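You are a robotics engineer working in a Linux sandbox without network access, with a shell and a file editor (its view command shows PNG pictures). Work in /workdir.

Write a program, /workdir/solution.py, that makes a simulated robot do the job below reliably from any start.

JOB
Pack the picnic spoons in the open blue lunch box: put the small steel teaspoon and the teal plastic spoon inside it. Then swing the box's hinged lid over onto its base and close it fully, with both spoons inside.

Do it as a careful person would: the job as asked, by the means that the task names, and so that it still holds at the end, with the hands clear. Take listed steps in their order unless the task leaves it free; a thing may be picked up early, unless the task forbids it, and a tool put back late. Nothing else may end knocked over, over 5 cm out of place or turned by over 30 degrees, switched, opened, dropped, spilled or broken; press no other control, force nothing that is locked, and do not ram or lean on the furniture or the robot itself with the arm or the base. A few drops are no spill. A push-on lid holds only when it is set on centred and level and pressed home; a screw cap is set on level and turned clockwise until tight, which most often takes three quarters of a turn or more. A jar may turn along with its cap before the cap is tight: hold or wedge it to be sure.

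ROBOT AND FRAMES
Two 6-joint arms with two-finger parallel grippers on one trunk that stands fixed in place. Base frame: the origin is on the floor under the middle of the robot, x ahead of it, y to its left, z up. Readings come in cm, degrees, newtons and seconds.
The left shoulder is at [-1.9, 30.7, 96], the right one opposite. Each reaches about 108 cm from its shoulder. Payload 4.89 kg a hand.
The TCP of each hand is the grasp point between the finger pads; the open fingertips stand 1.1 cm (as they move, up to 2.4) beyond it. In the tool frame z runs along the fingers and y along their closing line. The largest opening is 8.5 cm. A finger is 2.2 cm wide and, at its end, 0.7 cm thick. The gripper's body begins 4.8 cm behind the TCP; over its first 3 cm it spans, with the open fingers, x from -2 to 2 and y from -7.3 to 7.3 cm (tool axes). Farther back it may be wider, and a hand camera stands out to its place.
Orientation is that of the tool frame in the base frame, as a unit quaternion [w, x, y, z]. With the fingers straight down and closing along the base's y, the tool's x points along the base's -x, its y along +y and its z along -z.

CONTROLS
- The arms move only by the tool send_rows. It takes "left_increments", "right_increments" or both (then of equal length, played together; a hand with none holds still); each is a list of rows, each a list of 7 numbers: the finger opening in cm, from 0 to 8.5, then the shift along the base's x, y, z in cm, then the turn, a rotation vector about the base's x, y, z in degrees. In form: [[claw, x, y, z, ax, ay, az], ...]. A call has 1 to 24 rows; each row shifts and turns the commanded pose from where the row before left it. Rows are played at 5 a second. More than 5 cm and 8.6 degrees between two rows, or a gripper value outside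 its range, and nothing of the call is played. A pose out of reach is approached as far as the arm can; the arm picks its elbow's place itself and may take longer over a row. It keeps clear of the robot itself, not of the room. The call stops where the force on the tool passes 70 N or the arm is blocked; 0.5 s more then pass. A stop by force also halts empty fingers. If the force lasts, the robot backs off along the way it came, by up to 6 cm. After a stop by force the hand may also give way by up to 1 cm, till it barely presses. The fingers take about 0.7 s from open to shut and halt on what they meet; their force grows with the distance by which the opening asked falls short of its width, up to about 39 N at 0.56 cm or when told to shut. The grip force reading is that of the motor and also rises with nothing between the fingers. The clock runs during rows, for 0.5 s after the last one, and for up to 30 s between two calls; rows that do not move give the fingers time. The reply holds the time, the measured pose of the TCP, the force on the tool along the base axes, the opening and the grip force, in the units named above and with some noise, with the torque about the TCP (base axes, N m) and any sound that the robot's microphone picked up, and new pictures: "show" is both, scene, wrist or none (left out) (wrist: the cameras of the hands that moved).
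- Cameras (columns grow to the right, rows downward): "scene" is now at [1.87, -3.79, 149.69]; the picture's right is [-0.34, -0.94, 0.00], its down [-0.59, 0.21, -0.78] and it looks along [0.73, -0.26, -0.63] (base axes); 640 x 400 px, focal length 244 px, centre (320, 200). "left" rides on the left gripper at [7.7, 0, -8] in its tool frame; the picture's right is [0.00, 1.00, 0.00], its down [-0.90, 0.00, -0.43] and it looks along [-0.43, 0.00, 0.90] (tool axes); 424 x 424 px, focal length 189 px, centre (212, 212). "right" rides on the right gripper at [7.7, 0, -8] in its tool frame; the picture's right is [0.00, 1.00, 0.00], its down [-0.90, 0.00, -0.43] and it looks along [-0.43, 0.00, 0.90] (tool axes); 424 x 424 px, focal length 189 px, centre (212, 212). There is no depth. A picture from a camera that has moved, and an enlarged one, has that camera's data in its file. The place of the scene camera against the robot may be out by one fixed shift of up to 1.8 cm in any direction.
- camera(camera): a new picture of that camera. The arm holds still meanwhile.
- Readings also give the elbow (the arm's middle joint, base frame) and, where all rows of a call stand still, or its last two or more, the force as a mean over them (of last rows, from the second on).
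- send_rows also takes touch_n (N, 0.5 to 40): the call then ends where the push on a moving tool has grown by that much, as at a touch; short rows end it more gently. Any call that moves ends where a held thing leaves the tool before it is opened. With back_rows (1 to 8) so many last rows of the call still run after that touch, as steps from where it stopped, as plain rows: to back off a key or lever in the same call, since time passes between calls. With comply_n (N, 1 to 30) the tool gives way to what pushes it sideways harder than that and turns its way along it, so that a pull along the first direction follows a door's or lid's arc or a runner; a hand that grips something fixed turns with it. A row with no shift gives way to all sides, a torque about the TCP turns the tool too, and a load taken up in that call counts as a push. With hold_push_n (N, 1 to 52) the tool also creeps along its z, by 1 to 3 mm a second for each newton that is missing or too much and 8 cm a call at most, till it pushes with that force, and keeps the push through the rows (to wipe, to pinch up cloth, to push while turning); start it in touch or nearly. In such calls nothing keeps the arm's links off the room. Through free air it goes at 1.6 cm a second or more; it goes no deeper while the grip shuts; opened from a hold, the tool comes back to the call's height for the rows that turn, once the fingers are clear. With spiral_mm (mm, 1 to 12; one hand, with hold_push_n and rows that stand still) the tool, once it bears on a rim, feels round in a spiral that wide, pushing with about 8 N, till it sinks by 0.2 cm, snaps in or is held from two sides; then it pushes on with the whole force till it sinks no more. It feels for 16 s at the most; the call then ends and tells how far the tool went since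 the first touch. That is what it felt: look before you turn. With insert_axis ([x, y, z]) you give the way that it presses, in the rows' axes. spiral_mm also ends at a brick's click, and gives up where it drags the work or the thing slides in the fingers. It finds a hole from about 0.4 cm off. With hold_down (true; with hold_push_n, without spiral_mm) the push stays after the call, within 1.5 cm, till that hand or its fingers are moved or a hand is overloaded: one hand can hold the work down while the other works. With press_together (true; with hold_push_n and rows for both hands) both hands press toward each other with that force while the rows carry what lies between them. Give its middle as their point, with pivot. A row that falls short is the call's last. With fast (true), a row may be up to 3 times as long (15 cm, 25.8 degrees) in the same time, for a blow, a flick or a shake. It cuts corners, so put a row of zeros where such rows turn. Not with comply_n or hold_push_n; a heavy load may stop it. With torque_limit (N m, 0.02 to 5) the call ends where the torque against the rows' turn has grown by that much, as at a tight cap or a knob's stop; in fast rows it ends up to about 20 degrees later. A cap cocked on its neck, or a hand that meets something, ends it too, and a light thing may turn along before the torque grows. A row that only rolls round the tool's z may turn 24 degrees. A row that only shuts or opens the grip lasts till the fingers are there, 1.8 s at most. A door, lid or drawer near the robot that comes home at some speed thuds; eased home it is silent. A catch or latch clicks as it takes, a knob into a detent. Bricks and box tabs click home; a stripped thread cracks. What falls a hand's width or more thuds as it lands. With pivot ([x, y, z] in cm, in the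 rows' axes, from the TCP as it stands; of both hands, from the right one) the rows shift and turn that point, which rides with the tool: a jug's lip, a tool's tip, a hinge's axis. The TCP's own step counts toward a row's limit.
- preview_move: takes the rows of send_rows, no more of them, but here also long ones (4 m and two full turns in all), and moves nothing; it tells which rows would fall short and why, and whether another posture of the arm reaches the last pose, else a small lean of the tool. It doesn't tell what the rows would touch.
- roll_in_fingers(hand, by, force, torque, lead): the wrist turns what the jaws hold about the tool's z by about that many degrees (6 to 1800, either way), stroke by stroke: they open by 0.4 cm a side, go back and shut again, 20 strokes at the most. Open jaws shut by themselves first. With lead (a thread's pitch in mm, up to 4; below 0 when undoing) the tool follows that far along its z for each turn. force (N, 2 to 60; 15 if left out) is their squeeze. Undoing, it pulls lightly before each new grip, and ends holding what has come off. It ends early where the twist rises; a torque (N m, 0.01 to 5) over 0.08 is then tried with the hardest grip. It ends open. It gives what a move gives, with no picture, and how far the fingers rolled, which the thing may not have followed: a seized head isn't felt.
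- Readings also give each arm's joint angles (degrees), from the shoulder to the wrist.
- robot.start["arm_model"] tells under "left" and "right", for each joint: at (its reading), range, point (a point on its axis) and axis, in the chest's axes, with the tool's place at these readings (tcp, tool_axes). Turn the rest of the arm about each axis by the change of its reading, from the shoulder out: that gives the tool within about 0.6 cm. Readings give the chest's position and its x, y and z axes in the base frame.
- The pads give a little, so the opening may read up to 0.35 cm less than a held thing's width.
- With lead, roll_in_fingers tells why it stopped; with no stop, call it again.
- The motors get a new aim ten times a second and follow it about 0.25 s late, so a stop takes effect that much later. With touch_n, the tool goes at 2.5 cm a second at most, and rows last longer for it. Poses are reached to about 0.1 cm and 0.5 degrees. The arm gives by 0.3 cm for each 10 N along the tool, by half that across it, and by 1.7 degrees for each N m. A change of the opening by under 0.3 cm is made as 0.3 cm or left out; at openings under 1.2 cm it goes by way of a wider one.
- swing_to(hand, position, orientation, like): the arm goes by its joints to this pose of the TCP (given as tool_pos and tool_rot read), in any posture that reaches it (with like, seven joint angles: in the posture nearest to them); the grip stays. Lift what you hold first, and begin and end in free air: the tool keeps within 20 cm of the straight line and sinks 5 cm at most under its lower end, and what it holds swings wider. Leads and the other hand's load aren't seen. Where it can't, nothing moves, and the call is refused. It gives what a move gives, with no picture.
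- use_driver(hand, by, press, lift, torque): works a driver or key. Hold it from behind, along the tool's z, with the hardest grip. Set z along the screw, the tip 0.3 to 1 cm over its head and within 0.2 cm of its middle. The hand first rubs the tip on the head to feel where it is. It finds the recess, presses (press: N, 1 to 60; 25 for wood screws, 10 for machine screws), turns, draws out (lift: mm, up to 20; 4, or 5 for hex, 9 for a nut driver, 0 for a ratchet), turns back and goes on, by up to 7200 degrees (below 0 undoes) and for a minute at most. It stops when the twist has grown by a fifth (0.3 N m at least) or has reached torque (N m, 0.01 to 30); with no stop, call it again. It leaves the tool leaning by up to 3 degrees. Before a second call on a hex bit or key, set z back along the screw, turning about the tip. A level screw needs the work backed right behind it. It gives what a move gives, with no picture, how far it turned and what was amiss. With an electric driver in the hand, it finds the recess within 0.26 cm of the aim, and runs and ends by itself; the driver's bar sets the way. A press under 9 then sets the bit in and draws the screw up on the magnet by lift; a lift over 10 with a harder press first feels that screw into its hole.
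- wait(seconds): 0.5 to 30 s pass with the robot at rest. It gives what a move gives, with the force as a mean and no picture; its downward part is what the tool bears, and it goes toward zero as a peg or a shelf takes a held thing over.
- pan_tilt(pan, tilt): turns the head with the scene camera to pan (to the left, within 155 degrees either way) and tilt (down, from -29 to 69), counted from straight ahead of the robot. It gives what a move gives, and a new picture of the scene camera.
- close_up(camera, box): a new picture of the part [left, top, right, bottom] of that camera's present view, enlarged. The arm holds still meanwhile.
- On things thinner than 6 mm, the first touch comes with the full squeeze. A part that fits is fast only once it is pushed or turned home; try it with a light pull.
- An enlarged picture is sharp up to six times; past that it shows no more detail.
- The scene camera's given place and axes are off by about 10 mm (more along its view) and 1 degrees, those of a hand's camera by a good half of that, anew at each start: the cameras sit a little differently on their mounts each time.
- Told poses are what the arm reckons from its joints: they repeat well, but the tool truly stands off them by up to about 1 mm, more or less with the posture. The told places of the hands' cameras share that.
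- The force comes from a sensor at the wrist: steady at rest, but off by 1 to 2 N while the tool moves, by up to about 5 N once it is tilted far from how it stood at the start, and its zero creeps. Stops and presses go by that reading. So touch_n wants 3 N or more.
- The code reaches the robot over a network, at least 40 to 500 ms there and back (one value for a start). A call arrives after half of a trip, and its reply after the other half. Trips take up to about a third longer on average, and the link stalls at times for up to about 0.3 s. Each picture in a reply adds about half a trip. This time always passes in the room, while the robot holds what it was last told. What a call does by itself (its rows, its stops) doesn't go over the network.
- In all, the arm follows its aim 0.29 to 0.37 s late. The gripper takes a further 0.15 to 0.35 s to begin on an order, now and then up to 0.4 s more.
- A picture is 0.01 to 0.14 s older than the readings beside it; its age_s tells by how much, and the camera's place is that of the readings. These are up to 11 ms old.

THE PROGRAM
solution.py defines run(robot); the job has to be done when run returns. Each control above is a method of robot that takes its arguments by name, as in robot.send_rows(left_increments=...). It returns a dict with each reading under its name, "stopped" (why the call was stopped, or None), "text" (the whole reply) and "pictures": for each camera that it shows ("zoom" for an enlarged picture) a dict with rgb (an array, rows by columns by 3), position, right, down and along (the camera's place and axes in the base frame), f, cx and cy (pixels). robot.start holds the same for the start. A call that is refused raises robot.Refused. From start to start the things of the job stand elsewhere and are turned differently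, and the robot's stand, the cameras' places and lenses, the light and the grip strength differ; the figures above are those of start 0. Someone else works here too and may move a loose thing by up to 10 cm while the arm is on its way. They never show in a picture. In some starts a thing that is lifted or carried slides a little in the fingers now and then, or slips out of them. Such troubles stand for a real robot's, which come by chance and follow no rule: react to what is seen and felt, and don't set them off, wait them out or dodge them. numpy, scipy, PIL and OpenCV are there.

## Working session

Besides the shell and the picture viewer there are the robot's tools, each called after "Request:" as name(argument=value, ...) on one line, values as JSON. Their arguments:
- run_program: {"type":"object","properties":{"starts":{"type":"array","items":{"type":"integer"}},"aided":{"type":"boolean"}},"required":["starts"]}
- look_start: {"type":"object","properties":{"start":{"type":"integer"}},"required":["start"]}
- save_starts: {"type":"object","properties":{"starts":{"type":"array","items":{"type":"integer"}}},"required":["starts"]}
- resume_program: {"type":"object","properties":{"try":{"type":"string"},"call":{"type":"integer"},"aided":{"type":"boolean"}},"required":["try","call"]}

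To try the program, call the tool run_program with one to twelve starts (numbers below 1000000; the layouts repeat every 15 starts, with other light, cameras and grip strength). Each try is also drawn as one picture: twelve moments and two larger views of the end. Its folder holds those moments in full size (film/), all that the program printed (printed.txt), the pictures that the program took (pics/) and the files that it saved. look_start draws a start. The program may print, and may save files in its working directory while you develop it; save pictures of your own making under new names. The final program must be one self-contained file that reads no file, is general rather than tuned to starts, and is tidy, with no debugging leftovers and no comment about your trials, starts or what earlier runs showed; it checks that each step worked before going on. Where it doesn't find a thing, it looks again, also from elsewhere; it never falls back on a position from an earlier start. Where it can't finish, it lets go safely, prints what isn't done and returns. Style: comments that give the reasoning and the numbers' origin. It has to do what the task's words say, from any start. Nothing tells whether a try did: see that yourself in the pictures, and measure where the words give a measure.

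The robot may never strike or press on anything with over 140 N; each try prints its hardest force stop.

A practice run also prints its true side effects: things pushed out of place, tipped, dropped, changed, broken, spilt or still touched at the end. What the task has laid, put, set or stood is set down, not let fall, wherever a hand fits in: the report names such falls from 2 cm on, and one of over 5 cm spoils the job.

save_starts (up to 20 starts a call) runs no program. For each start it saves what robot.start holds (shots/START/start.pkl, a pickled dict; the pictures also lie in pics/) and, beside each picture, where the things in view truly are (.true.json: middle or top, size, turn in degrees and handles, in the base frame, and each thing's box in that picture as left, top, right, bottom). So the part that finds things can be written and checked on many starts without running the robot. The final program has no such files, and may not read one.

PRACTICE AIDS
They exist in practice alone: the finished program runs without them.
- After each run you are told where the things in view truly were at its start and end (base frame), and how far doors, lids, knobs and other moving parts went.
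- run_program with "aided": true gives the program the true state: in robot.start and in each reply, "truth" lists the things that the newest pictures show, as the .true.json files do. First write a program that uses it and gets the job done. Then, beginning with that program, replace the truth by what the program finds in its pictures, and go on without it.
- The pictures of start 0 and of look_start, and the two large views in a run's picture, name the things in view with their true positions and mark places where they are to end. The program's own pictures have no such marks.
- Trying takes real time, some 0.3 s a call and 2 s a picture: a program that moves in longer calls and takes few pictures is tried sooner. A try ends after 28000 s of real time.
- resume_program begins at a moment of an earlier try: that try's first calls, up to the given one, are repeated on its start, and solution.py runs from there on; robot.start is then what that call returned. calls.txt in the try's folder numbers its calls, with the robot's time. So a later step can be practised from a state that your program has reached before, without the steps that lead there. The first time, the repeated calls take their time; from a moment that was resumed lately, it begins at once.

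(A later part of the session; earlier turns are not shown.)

```bash
cd /workdir/dev; cat p5_job.py trace.py; sed -n 150,230p ../runs/008_start0/trace.txt | cut -c1-200
```

```text
# ---------------------------------------------------------------- the job

GOOD_OVERLAP = 0.85     # a right fit of the box gives over 0.9, a wrong one under 0.8
GOOD_SCORE = 0.4        # a spoon gives over 0.55, other things under 0.3
RELAY_COST = 12.0       # a second grasp is worth sparing this many degrees of lean
PRESS_LIMIT = 55.0      # a catch takes up to 40 N at its tab, so up to 50 N just behind it


class Setback(Exception):
    """A step did not work out; the job goes on from a fresh look."""


class Job:
    def __init__(self, robot):
        self.arms = Arms(robot)
        self.room = None
        self.plan = None
        self.height_doubt = 10.0    # cm; shrinks once the counter is seen, and again once touched
        self.spoons = {}            # where each loose spoon was last seen or lost
        self.packed = set()
        self.held = None            # the Grasp, while a spoon is in the fingers
        self.shut = False
        self.worker = "right"

    # ---- moving

    def balls(self, hand):
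        if self.held and self.held.hand == hand:
            return self.held.balls()
        return hand_balls(self.arms.gap[hand])

    def travel(self, hand, goal):
        """Move through free air to the pose, with the other hand parked."""
        if hand != self.worker:
            self.route_to(self.worker, PARKED[self.worker])
            self.worker = hand
        self.route_to(hand, goal)

    def route_to(self, hand, goal):
        loaded = bool(self.held) and self.held.hand == hand
        for _ in range(3):
            start = self.arms.pose(hand)
            if np.linalg.norm((goal - start) * [1, 1, 1, 0.15, 0.15, 0.15]) < 0.3:
                return
            path = self.plan.route(hand, start, goal, self.balls(hand),
                                   self.arms.balls(other(hand)), loaded)
            self.arms.follow(hand, path, step=3.0 if loaded else 4.0)
            if loaded:
                self.check_hold()
        if np.linalg.norm(goal[:3] - self.arms.pose(hand)[:3]) > 1:
            raise Setback(f"the {hand} hand did not get to its place")

    def check_hold(self):
        """Either handle keeps the fingers at least 0.45 cm apart."""
        hand, kind = self.held.hand, self.held.kind
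        if self.arms.opening(hand) < 0.25 or "left the tool" in str(self.arms.reading["stopped"]):
            below = np.append(self.arms.pose(hand)[:2], self.room.height + SPOON_MID_HEIGHT)
            self.spoons[kind] = Spoon(kind, below, self.spoons[kind].yaw)
            self.held = None
            raise Setback(f"the {kind.name} is not in the fingers")

    # ---- looking

    def look(self, hand):
        """A view for finding the box: without the spoon in the fingers."""
        view = self.arms.look(hand)
        if self.held:
            _, centres, radii = arm_at(self.held.hand, self.arms.pose(self.held.hand),
                                       self.held.balls())
            spoon = slice(len(hand_balls(0)), len(self.held.balls()))
            view.hide(centres[spoon], radii[spoon] + 0.5)
        return view

    def go_and_see(self, hands, points, ranges, near=None, whole_box=False):
        """Bring whichever of the hands does it best to look at the points, and name that hand."""
        options = [(*self.plan.viewpoint(hand, points, ranges,
                                         self.arms.pose(hand) if near is None else near,
                                         self.balls(hand), self.arms.gap[hand], whole_box), hand)
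                   for hand in hands]
        cost, pose, hand = min(options, key=lambda option: option[0])
        if not np.isfinite(cost):
            raise Setback("no hand can look there")
        self.travel(hand, pose)
        return hand

    def survey(self):
        """Find counter, box and bottle from the parking places, or from others near them."""
        for hand in HANDS:
            self.arms.follow(hand, [PARKED[hand]])
            self.arms.calibrate(hand)
            self.arms.grip(hand, 0.0)
        for change in ([0, 0, 0, 0, 0, 0], [0, 0, 4, 0, 10, 0], [0, 0, 4, 0, -14, 0]):
            for hand in HANDS:
                self.arms.follow(hand, [PARKED[hand] + change])
            views = [self.arms.look(hand) for hand in HANDS]
            box, overlap = find_box(views, USUAL_COUNTER_HEIGHT, self.height_doubt)
            edge = find_front_edge(views, box.origin[2]) if overlap > GOOD_OVERLAP - 0.1 else None
            if edge:
                self.room = Room(*edge, box.origin[2], box, find_bottle(views, box.origin[2]))
                self.plan = Planner(self.room)
                self.height_doubt = 1.0
                return
        raise CannotFinish("the open lunch box was not found on the counter")

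    def refit_box(self, views, lids):
        """Take the box's place from these views if they show enough of it. True if they do."""
        known = self.room.box
        for lid in lids:
            box, overlap = find_box(views, self.room.height, self.height_doubt, lid, known)
            if overlap > GOOD_OVERLAP and sum(len(outline_of(box, view)) for view in views) > 30:
                if box.lid < 20:    # a shut box looks the same from the front and from behind
                    box.yaw = known.yaw + wrap(2 * (box.yaw - known.yaw)) / 2
                self.room.box = box
                return True
        return False

    def view_box(self, hands, lids):
        """Find the box from above, from elsewhere if need be."""
        for ranges in ((36, 42), (48, 55)):
            points = self.room.box.shells()[:, ::7].reshape(-1, 3)
            hand = self.go_and_see(hands, points, ranges, whole_box=True)
            if self.refit_box([self.look(hand)], lids):
                return
        self.travel(hand, PARKED[hand])
        if not self.refit_box([self.look(hand) for hand in HANDS], lids):
            raise CannotFinish("the lunch box is lost from sight or has fallen over")

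    def box_has_moved(self, lids=(LID_OPEN,)):
        """Look at the box again, if possible from where the hands are. True if it is no longer
        where the plans took it to be, or if the hand had to go and look."""
        before = self.room.box.shells()[0]
        if not self.refit_box([self.look(hand) for hand in HANDS], lids):
            self.view_box([self.worker], lids)
            return True
        return np.linalg.norm(self.room.box.shells()[0] - before, axis=1).max() > 1.0

    def on_counter(self, points):
        depth = self.room.depth(points)
        return (depth > -2) & (depth < BACK_ROW)

    def counter_point(self, y):
        """The middle of the counter's free strip at this distance to the left."""
        return (self.room.edge + 18 * self.room.inward + y * np.cross(UP, self.room.inward)
                ) * [1, 1, 0] + (self.room.height + SPOON_MID_HEIGHT) * UP

    def view_counter(self, y):
        middle = self.counter_point(y)
        hand = self.go_and_see(["left" if y > 0 else "right"],
                               level_grid(middle, 15, 15).reshape(-1, 3), (40, 46))
        return self.arms.look(hand)

    def search(self, kind, not_at):
        """Sweep the counter for a spoon, noting the other one on the way."""
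        def allowed(points):
            fresh = self.on_counter(points)
            for place in not_at:
                fresh &= np.linalg.norm(points - place, axis=-1) > 5
            return fresh

        for y in (12, -12, 34, -36):
            view = self.view_counter(y)
            for sought in {STEEL, TEAL} - self.packed - set(self.spoons):
                spoon = find_spoon(view, sought, self.counter_point(y), 26, allowed=allowed)
                if spoon.score > GOOD_SCORE - 0.1:
                    self.spoons[sought] = spoon
            if kind in self.spoons:
                return
        raise Setback(f"the {kind.name} was not found")

    def take_stock(self):
        """Look into the box and note which spoons lie wholly on its floor."""
        for _ in range(3):
            before = self.room.box
            floor = level_grid(np.zeros(3), 1, 1).reshape(-1, 3) * [3.5, 7.5, 0] + 1.2 * UP
            hand = self.go_and_see(HANDS, before.place(floor), (26, 32))
            view = self.arms.look(hand)
            if not self.refit_box([view], [LID_OPEN]):
                self.view_box(HANDS, [LID_OPEN])
            elif np.linalg.norm(self.room.box.origin - before.origin) < 3:
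                break
        box, self.packed = self.room.box, set()
        for kind in (STEEL, TEAL):
            spoon = find_spoon(view, kind, box.place((FLOOR_HEIGHT + SPOON_MID_HEIGHT) * UP), 13,
                               in_box=True, allowed=lambda points: (
                                   np.abs(box.local(points)[..., :2]) < FLOOR_HALF + 3).all(-1))
            if spoon.score > GOOD_SCORE:
                ends = box.local(spoon.along([-kind.length / 2, kind.length / 2]))[:, :2]
                self.spoons[kind] = spoon
                if (np.abs(ends) < FLOOR_HALF + 1.0).all():
                    self.packed.add(kind)
                    del self.spoons[kind]

    # ---- the spoons

    def free_spots(self, kind):
        """Places on bare counter with room for a spoon and the hand that takes it."""
        spoon = self.spoons[kind]
        y = (spoon.middle + self.room.box.origin)[1] / 2
        grid = level_grid(self.counter_point(y), 24, 0.5)
        rgb, seen = self.view_counter(y).from_above(grid)
        bare = is_grey(rgb) & seen & (self.room.depth(grid) > 1) & self.on_counter(grid)
        for neighbour in self.spoons.values():
            if neighbour is not spoon:
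                for point in neighbour.along([-5, 0, 5]):
                    bare &= np.linalg.norm(grid - point, axis=-1) > 2
        room_around = 0.5 * ndimage.distance_transform_edt(np.pad(bare, 1))[1:-1, 1:-1]
        roomy = (room_around > 8.5) & (self.room.box.distance(grid + 14 * UP) > 12)
        return list(grid[::8, ::8][roomy[::8, ::8]])

    def choose_move(self, kind):
        """The Move for this spoon, and the spot it goes to; None stands for the box."""
        spoon = self.spoons[kind]
        move = self.plan.into_box(spoon)
        picks = self.plan.picks(spoon)
        if picks and (move is None or move.cost > picks[0][0] + RELAY_COST + 15):
            relayed, spot = self.plan.relay(spoon, self.free_spots(kind))
            if relayed and (move is None or relayed.cost + RELAY_COST < move.cost):
                return relayed, spot
        return move, None

    def close_in(self, kind):
        """Find the spoon and look at it from close above, until it lies where the plan has it."""
        not_at = []
        for _ in range(6):
            if kind not in self.spoons:
                self.search(kind, not_at)
            guess = self.spoons[kind]
            move, spot = self.choose_move(kind) if guess.score else (None, None)
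            hands, near = HANDS, None
            if move:
                hands, near = [move.grasp.hand], backed_off(self.pick_pose(move), 8)
            hand = self.go_and_see(hands, guess.along(np.linspace(-8, 8, 5)),
                                   (22, 27) if guess.score else (32,), near)
            view = self.arms.look(hand)
            ground = ground_under(self.room, guess.middle)
            spoon = find_spoon(view, kind, np.append(guess.middle[:2], ground + SPOON_MID_HEIGHT),
                               13, in_box=self.room.box.distance(guess.middle) < 6,
                               allowed=self.on_counter)
            if spoon.score < GOOD_SCORE:
                not_at += [guess.middle] if guess.score else []
                del self.spoons[kind]
                continue
            self.spoons[kind] = spoon
            if (guess.score and np.linalg.norm(spoon.middle - guess.middle) < 1.5
                    and abs(wrap(spoon.yaw - guess.yaw)) < 10):
                if move is None:
                    raise CannotFinish(f"no hand can take the {kind.name} where it lies")
                return move, spot
        raise Setback(f"the {kind.name} was not found")

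    def pick_pose(self, move):
        spoon = self.spoons[move.grasp.kind]
        ground = ground_under(self.room, spoon.along(move.grasp.at))
        return move.grasp.pose(spoon.middle, spoon.yaw, move.pick_roll, ground, PICK_GAP)

    def pick(self, move):
        arms, hand, pose = self.arms, move.grasp.hand, self.pick_pose(move)
        arms.grip(hand, PICK_GAP)
        self.travel(hand, backed_off(pose, 8))
        arms.follow(hand, [backed_off(pose, 0)], step=2.0)
        touched = arms.feel_down(hand, 2.0 + self.height_doubt + 0.7)
        error = arms.pose(hand)[2] - pose[2]
        if touched and error < self.height_doubt + 0.4:
            # Off the ground by 1.5 mm, the pads slide freely and still cover the handle.
            arms.rise(hand, 0.15)
            arms.grip(hand, 0.0)
        if not 0.3 < arms.opening(hand) < 1.6 or arms.gap[hand]:
            arms.grip(hand, PICK_GAP)
            arms.follow(hand, [backed_off(pose, 0), backed_off(pose, 8)], step=2.0)
            raise Setback(f"the fingers missed the {move.grasp.kind.name}")
        self.held = move.grasp
        if self.height_doubt > 0.3:
            self.room.height += error
            self.height_doubt = 0.3
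        pose = arms.pose(hand)
        arms.follow(hand, [backed_off(pose, 0), backed_off(pose, OVER_RIM - 2)], step=1.0)
        self.check_hold()

    def measure_hold(self):
        """Correct the Grasp by where the bowl shows, as the spoon may have slid along."""
        grasp, pose = self.held, self.arms.pose(self.held.hand)
        along = rotation_of(pose) @ turn("y", grasp.pitch)[:, 0] * (1 if grasp.flip else -1)
        middle = pose[:3] + rotation_of(pose) @ grasp.balls()[-3, :3]
        spoon = match_spoon(self.arms.look(grasp.hand), grasp.kind, middle, 4, 0.1,
                            angle_of(along) + np.array([-4, 0, 4]), True, lambda points: (
                                np.abs((points - middle) @ np.cross(UP, along)) < 0.8))
        if spoon.score > 0.3:
            self.held = replace(grasp, at=grasp.at - (spoon.middle - middle) @ along)

    def set_down(self, pose):
        """Lower the spoon until it lies, let go and rise."""
        arms, hand = self.arms, self.held.hand
        arms.feel_down(hand, arms.pose(hand)[2] - pose[2] + 0.8)
        self.check_hold()
        if arms.pose(hand)[2] - pose[2] > 0.7:
            # An end hangs low and has touched first. 9 N turn it level between the pads.
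            arms.rise(hand, pose[2] - arms.pose(hand)[2], step=0.3, touch_n=9.0)
            self.check_hold()
        if arms.pose(hand)[2] - pose[2] > 1.8:
            arms.rise(hand, pose[2] + OVER_RIM + 1 - arms.pose(hand)[2], step=1.0)
            return False
        arms.grip(hand, RELEASE_GAP)
        self.held = None
        arms.rise(hand, OVER_RIM + 1, step=1.0)
        return True

    def put_on_counter(self, move, spot):
        kind = self.held.kind
        pose = self.held.pose(spot, move.place_yaw, move.place_roll, self.room.height, HELD_GAP)
        self.travel(self.held.hand, shifted(pose, 3 * UP))
        if not self.set_down(pose):
            raise CannotFinish(f"something is in the way of the {kind.name}")
        self.spoons[kind] = Spoon(kind, spot, move.place_yaw, 1.0)

    def put_in_box(self, move, origin):
        """Carry the spoon over its lane and set it down once the box is seen to be under it.
        If that cannot be done, it goes back to its origin for a new plan."""
        hand, kind = self.held.hand, self.held.kind
        self.box_has_moved()
        for _ in range(5):
            box = self.room.box
            cost, roll, yaw = self.plan.placing(self.held, lane_middle(box, kind),
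                                                (box.yaw + 90, box.yaw - 90))
            if not np.isfinite(cost):
                break

            def target():
                now = self.room.box
                return self.held.pose(lane_middle(now, kind), yaw + wrap(now.yaw - box.yaw), roll,
                                      self.room.height + FLOOR_HEIGHT, HELD_GAP)

            self.travel(hand, shifted(target(), (OVER_RIM - FLOOR_HEIGHT) * UP))
            self.measure_hold()
            if self.box_has_moved():
                continue
            self.arms.follow(hand, [shifted(target(), (OVER_RIM - FLOOR_HEIGHT) * UP)], step=1.0)
            self.check_hold()
            if self.set_down(target()):
                self.spoons[kind] = Spoon(kind, lane_middle(box, kind), yaw)
                return
        self.put_on_counter(replace(move, place_yaw=origin.yaw, place_roll=move.pick_roll),
                            origin.middle)
        raise Setback(f"the {kind.name} could not be set into the box")

    def pack(self, kind):
        """One go at getting this spoon into the box, by way of the counter if that is better."""
        for _ in range(3):
            move, spot = self.close_in(kind)
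            self.pick(move)
            if spot is None:
                return self.put_in_box(move, self.spoons[kind])
            self.put_on_counter(move, spot)

    # ---- the lid

    def swing_lid(self):
        for _ in range(4):
            hand, poses = self.plan.lid_swing()
            self.arms.grip(hand, 0.0)
            self.travel(hand, poses[0])
            if not self.box_has_moved():
                break
        else:
            raise Setback("the box keeps moving")
        self.arms.follow(hand, poses[1:], step=1.0)
        self.arms.rise(hand, 5)

    def press_lid(self):
        """Press behind the catch in small steps until it takes. True if the lid is home."""
        arms = self.arms
        for _ in range(4):
            hand, pose = self.plan.lid_press({hand: arms.pose(hand) for hand in HANDS})
            arms.grip(hand, 0.0)
            self.travel(hand, shifted(pose, 6 * UP))
            if not self.box_has_moved([0.0]):
                break
        pose[2] += self.room.height - self.room.box.origin[2]
        clicks = arms.clicks
        # Unlatched, the lid rests on the catch, 0.55 cm higher here than when it is home.
        if not arms.feel_down(hand, 7.5) or arms.pose(hand)[2] - pose[2] > 1.3:
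            arms.rise(hand, 6)
            return False
        resting, pressed = arms.pose(hand)[2], 0.0
        # The arm gives 0.3 cm for 10 N, so each step adds 10 N at most.
        while arms.lift_force(hand) < PRESS_LIMIT - 8 and pressed < 4 and not arms.clicks > clicks:
            arms.send(hand, [[0, 0, -0.3, 0, 0, 0], [0] * 6, [0] * 6])
            pressed += 0.3
        arms.send(hand, [[0, 0, -0.2, 0, 0, 0], [0] * 6, [0] * 6])
        arms.rise(hand, pressed + 1.0, step=0.5)
        # A lid that has not caught springs back: feel how high it now lies.
        arms.feel_down(hand, 2.5)
        lying = arms.pose(hand)[2]
        arms.rise(hand, 6)
        return resting - lying > 0.3 or lying - pose[2] < 0.25

    def shut_lid(self):
        if self.room.box.lid > 60:
            self.swing_lid()
        self.room.box = replace(self.room.box, lid=0.0)
        self.view_box([self.worker], [0.0, LID_OPEN, 45.0])
        if self.room.box.lid > 60 or not self.press_lid():
            raise Setback("the lid is not shut yet")
        self.shut = True

    # ---- all of it

    def work(self):
        self.survey()
        self.view_box(HANDS, [LID_OPEN])
        for _ in range(10):
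            if len(self.packed) == 2:
                break
            try:
                self.pack(STEEL if STEEL not in self.packed else TEAL)
            except Setback as setback:
                print(f"Trying again: {setback}.")
                self.let_go()
            self.take_stock()
        if len(self.packed) < 2:
            raise CannotFinish("the spoons could not be got into the box")
        for _ in range(4):
            try:
                return self.shut_lid()
            except Setback as setback:
                print(f"Trying again: {setback}.")
        raise CannotFinish("the lid would not shut")

    def let_go(self):
        """Set a spoon that is still held down on whatever is under it."""
        if self.held:
            hand = self.held.hand
            self.arms.feel_down(hand, self.arms.pose(hand)[2] - self.room.height)
            self.arms.grip(hand, RELEASE_GAP)
            self.arms.rise(hand, OVER_RIM + 1)
            self.spoons.pop(self.held.kind, None)
            self.held = None

    def withdraw(self):
        if self.room:
            self.let_go()
            try:
                self.route_to(self.worker, PARKED[self.worker])
            except (CannotFinish, Setback):
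                self.arms.rise(self.worker, 8)


def run(robot):
    job = Job(robot)
    try:
        job.work()
    except (CannotFinish, Setback, robot.Refused) as trouble:
        print(f"Stopped: {trouble}.")
    job.withdraw()
    undone = [f"the {kind.name} is not in the box" for kind in (STEEL, TEAL)
              if kind not in job.packed] + ([] if job.shut else ["the lid is not shut"])
    print("Not done: " + "; ".join(undone) + "." if undone
          else "Done: both spoons are in the lunch box and its lid is latched.")


# ---- dev tracer
import time as _t, builtins as _b
np.set_printoptions(precision=1, suppress=True, linewidth=200)
_log = open('trace.txt', 'w', buffering=1)
def _p(*a): _b.print(*a, file=_log)
def print(*a): _b.print(*a); _p('PRINT', *a)
def _s(x):
    if isinstance(x, Spoon): return f'{x.kind.name[:4]}{x.middle} {wrap(x.yaw):.0f} s={x.score:.2f}'
    if isinstance(x, Box): return f'box{x.origin} {wrap(x.yaw):.1f} lid {x.lid:.0f}'
    if isinstance(x, Grasp): return f'{x.hand} at{x.at:.1f} f{x.flip} p{x.pitch}'
    if isinstance(x, Move): return f'move {x.cost:.0f} {_s(x.grasp)} r{x.pick_roll},{x.place_roll}'
    if isinstance(x, tuple): return ' '.join(_s(y) for y in x)
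    if isinstance(x, (float, np.floating)): return f'{x:.2f}'
    return str(x)
def _fn(name):
    f = globals()[name]
    def g(*a, **k):
        t = _t.process_time(); r = f(*a, **k); _p('   ', name, _s(r), f'{_t.process_time()-t:.1f}s'); return r
    globals()[name] = g
for _n in ('find_spoon', 'find_box', 'mount_error', 'find_front_edge', 'find_bottle'): _fn(_n)
def _m(name, ret=False):
    f = getattr(Job, name)
    def g(self, *a, **k):
        if not ret: _p(name, 't', self.arms.reading['time_s'])
        r = f(self, *a, **k)
        if ret: _p(' ', name, '->', _s(r), _s(self.held) if self.held else '', len(self.packed), f'h={self.room.height:.2f}')
        return r
    setattr(Job, name, g)
for _n in ('pack', 'pick', 'put_in_box', 'put_on_counter', 'set_down', 'swing_lid', 'search', 'view_box', 'free_spots'): _m(_n)
for _n in ('choose_move', 'measure_hold', 'take_stock', 'box_has_moved', 'press_lid'): _m(_n, True)
class _Spy:
    def __init__(s, r): s.r = r; s.start = r.start; s.Refused = r.Refused; s.n = 0; s.last = {}
    def __getattr__(s, name):
        def f(**k):
            r = getattr(s.r, name)(**k); s.n += 1
            if name == 'send_rows':
                h = 'left' if 'left_increments' in k else 'right'
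                _p(f'      #{s.n} t{r["time_s"]} {h[0]} n{len(k[h+"_increments"])}', r[h+'_tool_pos'], 'Fz', r[h+'_force'][2], 'gap', r[h+'_finger_gap'], ('STOP ' + r['stopped'][:75]) if r['stopped'] else '', r.get('heard', ''))
            else: _p(f'      #{s.n} {name} {k.get("camera")}')
            for t in r.get('truth', []):
                if t['name'] in ('teaspoon', 'teal plastic spoon', 'lunch box', 'lunch box lid'):
                    v = (t.get('top') or t.get('centre'), t.get('yaw', t.get('now')), t.get('tilt'))
                    key = t['name'] + ('T' if 'top' in t else '')
                    if s.last.get(key) != v: _p('        TRUE', key, *v)
                    s.last[key] = v
            return r
        return f
_run = run
def run(robot): return _run(_Spy(robot))
        TRUE lunch box [70.1, -27.8, 93.1] 123.0 0
      #70 t132.8 r n3 [67.46, -22.25, 110.11] Fz -0.5 gap 2.18  
      #71 camera right
    find_box box[ 70.  -27.6  91.2] 33.0 lid 105 0.99 0.1s
    find_spoon stee[ 70.2 -30.7  92.3] 125 s=0.93 0.9s
    find_spoon teal[ 71.2 -25.3  92.3] -57 s=0.96 0.9s
  take_stock -> None  2 h=91.02
swing_lid t 132.8
      #72 t137.4 r n1 [67.48, -22.26, 110.1] Fz -0.5 gap 0.0  
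      #73 t141.4 r n15 [56.39, -36.52, 111.32] Fz 0.2 gap 0.0  
      #74 camera left
      #75 camera right
    find_box box[ 70.1 -27.5  91.1] 32.7 lid 106 0.94 0.1s
  box_has_moved -> False  2 h=91.02
      #76 t148.1 r n24 [67.45, -29.29, 108.62] Fz 0.3 gap 0.0  
        TRUE lunch box lid [70.3, -27.7, 98.0] 2.6 None
      #77 t149.2 r n1 [68.14, -28.9, 108.35] Fz 0.4 gap 0.0  
      #78 t150.7 r n3 [68.07, -28.9, 113.35] Fz -0.7 gap 0.0  
view_box t 150.7
      #79 t152.8 r n6 [74.17, -24.19, 122.83] Fz 0.3 gap 0.0  
      #80 camera right
    find_box box[ 70.4 -27.6  91.1] 33.0 lid 3 0.98 0.0s
      #81 t155.5 r n6 [74.33, -25.02, 107.01] Fz 1.1 gap 0.0  
      #82 camera left
      #83 camera right
    find_box box[ 70.4 -27.6  91.3] 33.0 lid 2 0.97 0.1s
  box_has_moved -> False  2 h=91.02
      #84 t161.6 r n24 [74.36, -25.01, 101.45] Fz 1.9 gap 0.0 STOP stopped in row 22 (right hand): the force on the tool changed by as much as 
        TRUE teaspoon [70.3, -31.0, 92.1] 126.0 18
        TRUE lunch boxT [70.1, -27.8, 91.4] 122.0 None
        TRUE lunch box lid [70.3, -27.7, 98.0] 2.5 None
        TRUE lunch box [70.1, -27.8, 93.2] 122.0 0
      #85 t163.1 r n3 [74.36, -24.97, 101.37] Fz 6.0 gap 0.0  
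        TRUE lunch box lid [70.3, -27.7, 98.0] 2.2 None
      #86 t164.6 r n3 [74.36, -25.0, 101.29] Fz 10.8 gap 0.0  
        TRUE lunch box lid [70.3, -27.7, 97.9] 1.9 None
      #87 t166.1 r n3 [74.36, -24.99, 101.2] Fz 15.6 gap 0.0  
        TRUE lunch box lid [70.3, -27.7, 97.9] 1.6 None
      #88 t167.6 r n3 [74.39, -24.97, 100.92] Fz 14.8 gap 0.0  click
        TRUE teaspoon [70.2, -31.0, 92.1] 126.0 18
        TRUE lunch boxT [70.1, -27.8, 91.4] 123.0 None
        TRUE lunch box lid [70.3, -27.7, 97.7] 0.2 None
        TRUE lunch box [70.1, -27.8, 93.1] 123.0 0
      #89 t169.1 r n3 [74.36, -24.97, 100.85] Fz 17.9 gap 0.0  
        TRUE lunch box lid [70.3, -27.7, 97.7] -0.0 None
      #90 t171.0 r n5 [74.29, -24.99, 102.18] Fz -0.6 gap 0.0  
        TRUE teaspoon [70.1, -31.0, 92.1] 126.0 18
        TRUE lunch boxT [70.0, -27.9, 91.4] 123.0 None
        TRUE teal plastic spoon [71.2, -25.5, 92.1] -58.0 0
        TRUE lunch box lid [70.2, -27.7, 97.7] -0.0 None
        TRUE lunch box [70.0, -27.9, 93.1] 123.0 0
      #91 t173.1 r n9 [74.31, -25.0, 100.88] Fz 1.5 gap 0.0 STOP stopped in row 7 (right hand): the force on the tool changed by as much as  
        TRUE lunch box [70.0, -27.9, 93.2] 123.0 0
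      #92 t174.7 r n3 [74.3, -25.01, 106.89] Fz 0.1 gap 0.0  
        TRUE lunch box [70.0, -27.9, 93.1] 123.0 0
  press_lid -> True  2 h=91.02
      #93 t178.0 r n12 [45.0, -41.98, 124.0] Fz -2.0 gap 0.0  
PRINT Done: both spoons are in the lunch box and its lid is latched.
```

View /workdir/runs/008_start0/film.png

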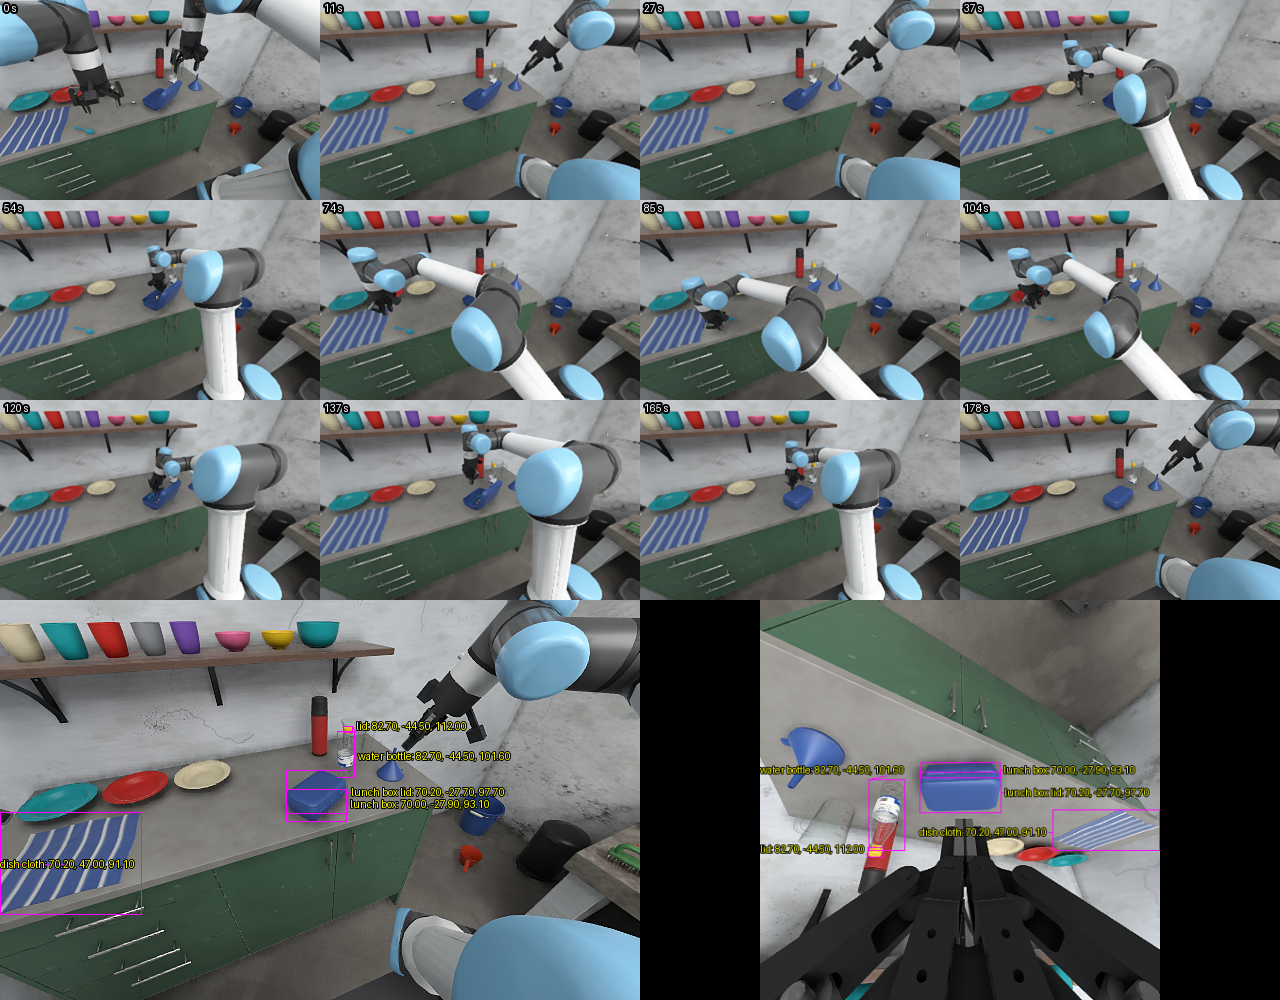

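Request:
run_program(starts=[1,2,3,4,5,6,7], aided=true)

```text
start 1: the program ran to its end; ended at 114 s after 68 calls; force stops 0; side effects: lunch box was pushed out of place; picture: runs/009_start1/film.png
truly, at the start (base frame, cm): teaspoon middle [69.4, 21.5, 91.7], turned -175.0 degrees; lunch box top [65.9, -5.2, 91.4], turned -176.0 degrees; teal plastic spoon middle [72.2, 30.4, 91.7], turned -179.0 degrees; lunch box lid middle [66.7, -16.4, 102.0], turned to 105.0 degrees (shut 0.0, open 105.0)
truly, at the end (base frame, cm): teaspoon middle [74.4, 22.0, 94.3], turned -174.0 degrees; lunch box top [69.6, 16.4, 91.4], turned -150.0 degrees; teal plastic spoon middle [72.2, 30.4, 91.7], turned -179.0 degrees; lunch box lid middle [75.2, 6.7, 102.0], turned to 105.0 degrees (shut 0.0, open 105.0); lunch box middle [69.6, 16.4, 93.2], turned -150.0 degrees
truly, parts that move: lunch box lid turns from 0 (shut) to 105 (open) degrees: 105 at the start, 105 to 105 on the way, 105 at the end; top dish cupboard drawer slides from 0 (shut) to 475 (open) mm: 0 at the start, 0 to 0 on the way, 0 at the end; second dish cupboard drawer slides from 0 (shut) to 475 (open) mm: 0 at the start, 0 to 0 on the way, 0 at the end
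Stopped: something is in the way of the steel teaspoon.
Not done: the steel teaspoon is not in the box; the teal spoon is not in the box; the lid is not shut.

start 2: the program ran to its end; ended at 181 s after 95 calls; force stops 0; side effects: none; picture: runs/009_start2/film.png
truly, at the start (base frame, cm): teaspoon middle [58.4, 6.5, 91.7], turned -42.0 degrees; lunch box top [80.9, -24.5, 91.4], turned -23.0 degrees; teal plastic spoon middle [64.2, 28.6, 91.7], turned -168.0 degrees; lunch box lid middle [85.3, -14.2, 102.0], turned to 105.0 degrees (shut 0.0, open 105.0)
truly, at the end (base frame, cm): teaspoon middle [81.9, -22.1, 92.1], turned -23.0 degrees; lunch box top [80.9, -24.5, 91.4], turned -23.0 degrees; teal plastic spoon middle [79.4, -26.0, 92.1], turned -23.0 degrees; lunch box lid middle [85.3, -14.2, 102.0], turned to 105.0 degrees (shut 0.0, open 105.0); lid middle [81.0, -41.4, 112.0], turned -178.0 degrees; water bottle middle [81.0, -41.4, 101.6], turned -178.0 degrees; dish cloth middle [69.5, 50.2, 91.1], its own corners [[53.4, 65.5, 91.1], [54.2, 35.2, 91.2], [84.6, 35.5, 91.1], [83.8, 65.7, 91.3]], 100% lying open
truly, parts that move: lunch box lid turns from 0 (shut) to 105 (open) degrees: 105 at the start, 105 to 105 on the way, 105 at the end; top dish cupboard drawer slides from 0 (shut) to 475 (open) mm: 0 at the start, 0 to 0 on the way, 0 at the end; left dish cupboard cupboard door turns from 0 (shut) to 94 (open) degrees: 0 at the start, 0 to 0 on the way, 0 at the end; second dish cupboard drawer slides from 0 (shut) to 475 (open) mm: 0 at the start, 0 to 0 on the way, 0 at the end
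Stopped: the right hand has no clear way.
Not done: the teal spoon is not in the box; the lid is not shut.

start 3: the program ran to its end; ended at 226 s after 116 calls; force stops 0; side effects: none; picture: runs/009_start3/film.png
truly, at the start (base frame, cm): teaspoon middle [72.7, 8.2, 91.7], turned 64.0 degrees; teal plastic spoon middle [81.9, 22.9, 91.7], turned -140.0 degrees; lunch box lid middle [66.2, -21.5, 102.0], turned to 105.0 degrees (shut 0.0, open 105.0)
truly, at the end (base frame, cm): lunch box lid middle [77.4, -19.0, 97.7], turned to -0.0 degrees (shut 0.0, open 105.0)
truly, parts that move: lunch box lid turns from 0 (shut) to 105 (open) degrees: 105 at the start, 0 to 105 on the way, -0 at the end; top dish cupboard drawer slides from 0 (shut) to 475 (open) mm: 0 at the start, 0 to 0 on the way, 0 at the end; left dish cupboard cupboard door turns from 0 (shut) to 94 (open) degrees: 0 at the start, 0 to 0 on the way, 0 at the end; second dish cupboard drawer slides from 0 (shut) to 475 (open) mm: 0 at the start, 0 to 0 on the way, 0 at the end
Trying again: the fingers missed the steel teaspoon.
Done: both spoons are in the lunch box and its lid is latched.

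start 4: the program ran to its end; ended at 48 s after 26 calls; force stops 0; side effects: none; picture: runs/009_start4/film.png
truly, at the start (base frame, cm): teaspoon middle [91.9, 4.1, 91.7], turned -105.0 degrees; lunch box top [92.3, -13.2, 91.4], turned -11.0 degrees; teal plastic spoon middle [87.1, 21.3, 91.6], turned -6.0 degrees; lunch box lid middle [94.4, -2.3, 102.0], turned to 105.0 degrees (shut 0.0, open 105.0)
truly, at the end (base frame, cm): teaspoon middle [91.9, 4.1, 91.7], turned -105.0 degrees; lunch box top [92.3, -13.2, 91.4], turned -11.0 degrees; teal plastic spoon middle [87.1, 21.3, 91.6], turned -6.0 degrees; lunch box lid middle [94.4, -2.3, 102.0], turned to 105.0 degrees (shut 0.0, open 105.0)
truly, parts that move: lunch box lid turns from 0 (shut) to 105 (open) degrees: 105 at the start, 105 to 105 on the way, 105 at the end
Stopped: no hand can take the steel teaspoon where it lies.
Not done: the steel teaspoon is not in the box; the teal spoon is not in the box; the lid is not shut.

start 5: the program ran to its end; ended at 70 s after 36 calls; force stops 0; side effects: none; picture: runs/009_start5/film.png
truly, at the start (base frame, cm): teaspoon middle [78.4, 6.6, 91.7], turned -37.0 degrees; lunch box top [89.5, -17.3, 91.4], turned -35.0 degrees; teal plastic spoon middle [69.0, 22.3, 91.7], turned 165.0 degrees; lunch box lid middle [96.0, -8.2, 102.0], turned to 105.0 degrees (shut 0.0, open 105.0)
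truly, at the end (base frame, cm): teaspoon middle [77.8, 7.1, 91.7], turned -33.0 degrees; lunch box top [89.5, -17.3, 91.4], turned -35.0 degrees; teal plastic spoon middle [69.0, 22.3, 91.7], turned 165.0 degrees; lunch box lid middle [96.0, -8.2, 102.0], turned to 105.0 degrees (shut 0.0, open 105.0)
truly, parts that move: lunch box lid turns from 0 (shut) to 105 (open) degrees: 105 at the start, 105 to 105 on the way, 105 at the end; top dish cupboard drawer slides from 0 (shut) to 475 (open) mm: 0 at the start, 0 to 0 on the way, 0 at the end
Trying again: the steel teaspoon is not in the fingers.
Stopped: no hand can take the steel teaspoon where it lies.
Not done: the steel teaspoon is not in the box; the teal spoon is not in the box; the lid is not shut.

start 6: the program ran to its end; ended at 192 s after 108 calls; force stops 0; side effects: none; picture: runs/009_start6/film.png
truly, at the start (base frame, cm): teaspoon middle [59.4, 10.7, 91.7], turned -20.0 degrees; lunch box top [74.3, -16.2, 91.4], turned 165.0 degrees; teal plastic spoon middle [74.1, 13.6, 91.7], turned -62.0 degrees; lunch box lid middle [71.5, -27.0, 102.0], turned to 105.0 degrees (shut 0.0, open 105.0)
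truly, at the end (base frame, cm): lunch box lid middle [74.5, -15.8, 97.7], turned to -0.0 degrees (shut 0.0, open 105.0); lid middle [81.8, -44.0, 112.0], turned -177.0 degrees; dish cloth middle [69.2, 47.5, 91.1], its own corners [[53.0, 62.6, 91.1], [54.1, 32.4, 91.2], [84.5, 32.9, 91.1], [83.4, 63.1, 91.3]], 100% lying open; water bottle middle [81.8, -44.0, 101.6], turned -177.0 degrees
truly, parts that move: lunch box lid turns from 0 (shut) to 105 (open) degrees: 105 at the start, 0 to 105 on the way, -0 at the end; top dish cupboard drawer slides from 0 (shut) to 475 (open) mm: 0 at the start, 0 to 0 on the way, 0 at the end; second dish cupboard drawer slides from 0 (shut) to 475 (open) mm: 0 at the start, 0 to 0 on the way, 0 at the end; left dish cupboard cupboard door turns from 0 (shut) to 94 (open) degrees: 0 at the start, 0 to 0 on the way, 0 at the end
Trying again: the teal spoon is not in the fingers.
Done: both spoons are in the lunch box and its lid is latched.

start 7: the program ran to its end; ended at 172 s after 82 calls; force stops 0; side effects: none; picture: runs/009_start7/film.png
truly, at the start (base frame, cm): teaspoon middle [81.8, 1.3, 91.7], turned 166.0 degrees; teal plastic spoon middle [72.5, 22.3, 91.7], turned 107.0 degrees; lunch box lid middle [61.3, -14.0, 102.0], turned to 105.0 degrees (shut 0.0, open 105.0)
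truly, at the end (base frame, cm): teaspoon middle [80.8, 9.0, 91.7], turned 177.0 degrees; lunch box top [71.3, -19.0, 91.4], turned 64.0 degrees; teal plastic spoon middle [72.5, 22.3, 91.7], turned 107.0 degrees; lunch box lid middle [61.3, -14.0, 102.0], turned to 105.0 degrees (shut 0.0, open 105.0); lid middle [88.2, -46.2, 112.0], turned -178.0 degrees
truly, parts that move: lunch box lid turns from 0 (shut) to 105 (open) degrees: 105 at the start, 105 to 105 on the way, 105 at the end; top dish cupboard drawer slides from 0 (shut) to 475 (open) mm: 0 at the start, 0 to 0 on the way, 0 at the end
Trying again: the steel teaspoon is not in the fingers.
Trying again: the steel teaspoon was not found.
Trying again: the fingers missed the steel teaspoon.
Stopped: no hand can take the steel teaspoon where it lies.
Not done: the steel teaspoon is not in the box; the teal spoon is not in the box; the lid is not shut.
```

```bash
cd /workdir; cut -c1-170 runs/009_start1/trace.txt | grep -v "lunch boxT\|mount_error" | sed -n 14,200p
```

```text
    find_box box[65.9 -5.3 91.2] 95.3 lid 104 0.95 0.3s
    find_front_edge [56.1  0.  91.2] [1.  0.1 0. ] 0.0s
    find_bottle None 0.0s
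view_box t 11.9
      #11 t15.5 r n9 [61.83, -24.33, 128.56] Fz 0.2 gap 0.0  
        TRUE lunch box [65.9, -5.2, 93.1] -176.0 0
      #12 camera right
    find_box box[66.1 -5.4 91.2] 94.7 lid 105 0.96 0.0s
pack t 15.5
search t 15.5
      #13 t18.3 r n9 [44.88, -42.0, 123.95] Fz -0.3 gap 0.0  
      #14 t21.8 l n9 [62.99, 4.88, 127.67] Fz -0.3 gap 0.0  
      #15 camera left
    find_spoon teal[72.2 30.2 91.9] -178 s=0.91 1.3s
    find_spoon stee[69.3 21.3 91.9] -175 s=0.90 1.3s
  choose_move -> move 9 left at-1.5 f180 p0 r0,12 None  0 h=91.21
      #16 t28.9 l n12 [75.08, 21.72, 105.81] Fz -0.1 gap 0.0  
      #17 camera left
    find_spoon stee[69.2 21.4 91.9] -174 s=0.85 0.8s
pick t 28.9
      #18 t31.5 l n1 [75.08, 21.72, 105.81] Fz 0.0 gap 3.19  
      #19 t32.8 l n3 [70.65, 21.5, 103.62] Fz 0.0 gap 3.19  
      #20 t34.6 l n5 [70.74, 21.55, 95.61] Fz 0.7 gap 3.19  
      #21 t37.4 l n13 [70.74, 21.54, 93.35] Fz 1.1 gap 3.19 STOP stopped in row 11 (left hand): the force on the tool changed by as much as  
      #22 t38.3 l n1 [70.72, 21.53, 93.43] Fz 0.4 gap 3.19  
      #23 t39.8 l n1 [70.72, 21.53, 93.43] Fz 0.6 gap 0.72  
        TRUE teaspoon [69.4, 21.4, 91.7] -175.0 0
      #24 t41.7 l n6 [70.75, 21.55, 99.05] Fz -0.3 gap 0.72  
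        TRUE teaspoon [69.4, 21.4, 97.3] -175.0 0
put_in_box t 41.7
      #25 camera left
      #26 camera right
    find_box box[65.6 -5.1 91.2] 97.1 lid 104 0.96 0.1s
  box_has_moved -> False left at-1.5 f180 p0 0 h=90.96
      #27 t45.5 l n11 [67.37, -6.53, 99.18] Fz 0.5 gap 0.72  
        TRUE teaspoon [66.1, -7.0, 97.5] -174.0 11
      #28 camera left
        TRUE teaspoon [66.1, -7.0, 97.5] -174.0 12
  measure_hold -> None left at-5.3 f180 p0 0 h=90.96
      #29 camera left
      #30 camera right
    find_box box[65.9 -5.3 91.1] 94.9 lid 102 0.98 0.1s
  box_has_moved -> False left at-5.3 f180 p0 0 h=90.96
      #31 t47.9 l n4 [71.31, -6.47, 99.07] Fz 0.4 gap 0.72  
        TRUE teaspoon [70.1, -6.9, 97.4] -176.0 12
set_down t 47.9
      #32 t50.9 l n20 [71.33, -6.51, 96.32] Fz 1.6 gap 0.72 STOP stopped in row 12 (left hand): the force on the tool changed by as much as  
        TRUE teaspoon [70.2, -7.1, 93.9] -171.0 24
        TRUE lunch box [65.9, -5.2, 93.2] -176.0 0
      #33 t52.2 l n8 [71.33, -6.49, 96.32] Fz 1.5 gap 0.72 STOP stopped in row 3 (left hand): the force on the tool changed by as much as w 
        TRUE teaspoon [70.2, -7.0, 93.9] -171.0 23
      #34 t54.0 l n5 [71.31, -6.47, 100.48] Fz -0.1 gap 0.72  
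        TRUE teaspoon [70.2, -7.0, 98.1] -171.0 23
      #35 t59.9 l n24 [67.64, -0.27, 106.65] Fz 0.2 gap 0.72  
        TRUE teaspoon [68.6, 0.7, 104.2] 58.0 21
      #36 t62.8 l n10 [60.86, -7.3, 99.28] Fz 0.5 gap 0.72  
        TRUE teaspoon [62.1, -7.7, 96.9] 0.0 22
      #37 camera left
  measure_hold -> None left at-5.3 f180 p0 0 h=90.96
      #38 camera left
        TRUE teaspoon [62.1, -7.6, 96.9] 0.0 22
      #39 camera right
    find_box box[65.8 -5.4 91.1] 94.9 lid 103 0.99 0.1s
  box_has_moved -> False left at-5.3 f180 p0 0 h=90.96
      #40 t64.6 l n1 [60.73, -7.45, 99.05] Fz 0.0 gap 0.72  
        TRUE teaspoon [62.0, -7.8, 96.6] 0.0 22
set_down t 64.6
      #41 t67.6 l n20 [60.74, -7.44, 96.3] Fz 1.1 gap 0.72 STOP stopped in row 12 (left hand): the force on the tool changed by as much as  
        TRUE teaspoon [62.0, -7.8, 93.9] 0.0 22
      #42 t68.9 l n8 [60.75, -7.46, 96.28] Fz 1.2 gap 0.72 STOP stopped in row 3 (left hand): the force on the tool changed by as much as w 
        TRUE teaspoon [62.0, -7.8, 93.9] 1.0 21
      #43 t70.7 l n5 [60.66, -7.44, 100.53] Fz -0.2 gap 0.72  
        TRUE teaspoon [61.9, -7.8, 98.1] 1.0 21
      #44 t72.7 l n6 [60.69, -7.47, 99.14] Fz 1.1 gap 0.72  
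        TRUE teaspoon [61.9, -7.8, 96.7] 1.0 23
      #45 camera left
  measure_hold -> None left at-5.3 f180 p0 0 h=90.96
      #46 camera left
      #47 camera right
    find_box box[62.5 -5.6 91.1] 95.0 lid 103 0.96 0.1s
  box_has_moved -> True left at-5.3 f180 p0 0 h=90.96
      #48 t79.4 l n24 [68.16, -7.21, 101.19] Fz 0.4 gap 0.72  
        TRUE teaspoon [67.2, -7.4, 98.6] 170.0 32
      #49 t80.8 l n3 [68.07, -6.83, 99.17] Fz 0.5 gap 0.72  
        TRUE teaspoon [67.0, -7.4, 96.7] -170.0 28
      #50 camera left
  measure_hold -> None left at-6.2 f180 p0 0 h=90.96
      #51 camera left
      #52 camera right
    find_box box[63.3 -5.5 91.1] 97.7 lid 105 0.96 0.1s
  box_has_moved -> True left at-6.2 f180 p0 0 h=90.96
      #53 t87.5 l n24 [64.69, -3.04, 110.12] Fz 0.8 gap 0.72  
        TRUE teaspoon [65.3, -3.1, 107.4] 29.0 38
      #54 t89.4 l n6 [57.24, -7.89, 99.2] Fz 0.8 gap 0.72  
        TRUE teaspoon [58.3, -8.3, 96.6] 2.0 27
      #55 camera left
  measure_hold -> None left at-6.2 f180 p0 0 h=90.96
      #56 camera left
        TRUE teaspoon [58.3, -8.2, 96.6] 2.0 27
      #57 camera right
    find_box box[ 63.  -19.2  90.9] -92.2 lid 104 0.91 0.6s
  box_has_moved -> True left at-6.2 f180 p0 0 h=90.96
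put_on_counter t 89.4
      #58 t96.3 l n24 [73.35, 18.76, 96.79] Fz 3.8 gap 0.72  
        TRUE teaspoon [72.4, 19.0, 94.3] 166.0 24
        TRUE lunch box lid [68.4, 4.1, 102.0] 105.0 None
        TRUE lunch box [66.0, 15.0, 93.2] -168.0 0
      #59 t97.6 l n3 [75.4, 22.08, 96.78] Fz 12.2 gap 0.72  
        TRUE teaspoon [74.4, 22.0, 94.3] -175.0 23
        TRUE lunch box lid [75.2, 6.7, 102.0] 105.0 None
        TRUE lunch box [69.5, 16.3, 93.2] -150.0 0
      #60 t99.0 l n3 [75.41, 22.07, 96.67] Fz 15.7 gap 0.72  
      #61 t100.3 l n3 [75.42, 22.05, 96.11] Fz 11.4 gap 0.72  
        TRUE teaspoon [74.4, 22.0, 94.3] -175.0 24
set_down t 100.3
      #62 t101.5 l n12 [75.44, 22.1, 96.1] Fz 0.9 gap 0.72 STOP stopped in row 2 (left hand): the force on the tool changed by as much as w 
        TRUE lunch box [69.6, 16.4, 93.2] -150.0 0
      #63 t102.8 l n10 [75.43, 22.06, 96.09] Fz 1.3 gap 0.72 STOP stopped in row 4 (left hand): the force on the tool changed by as much as w 
        TRUE teaspoon [74.4, 22.0, 94.3] -174.0 23
      #64 t104.4 l n4 [75.36, 22.08, 99.97] Fz 0.4 gap 0.72  
        TRUE teaspoon [74.4, 22.0, 98.2] -174.0 23
PRINT Stopped: something is in the way of the steel teaspoon.
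      #65 t108.2 l n24 [75.41, 22.08, 96.08] Fz 1.2 gap 0.72 STOP stopped in row 16 (left hand): the force on the tool changed by as much as  
        TRUE teaspoon [74.4, 22.0, 94.3] -175.0 23
      #66 t109.6 l n1 [75.42, 22.09, 96.08] Fz 0.2 gap 2.21  
        TRUE teaspoon [74.4, 22.0, 94.3] -174.0 24
      #67 t111.1 l n4 [75.37, 22.09, 102.71] Fz -0.4 gap 2.21  
      #68 t114.3 l n12 [45.0, 32.06, 123.9] Fz 0.8 gap 2.21  
PRINT Not done: the steel teaspoon is not in the box; the teal spoon is not in the box; the lid is not shut.
```

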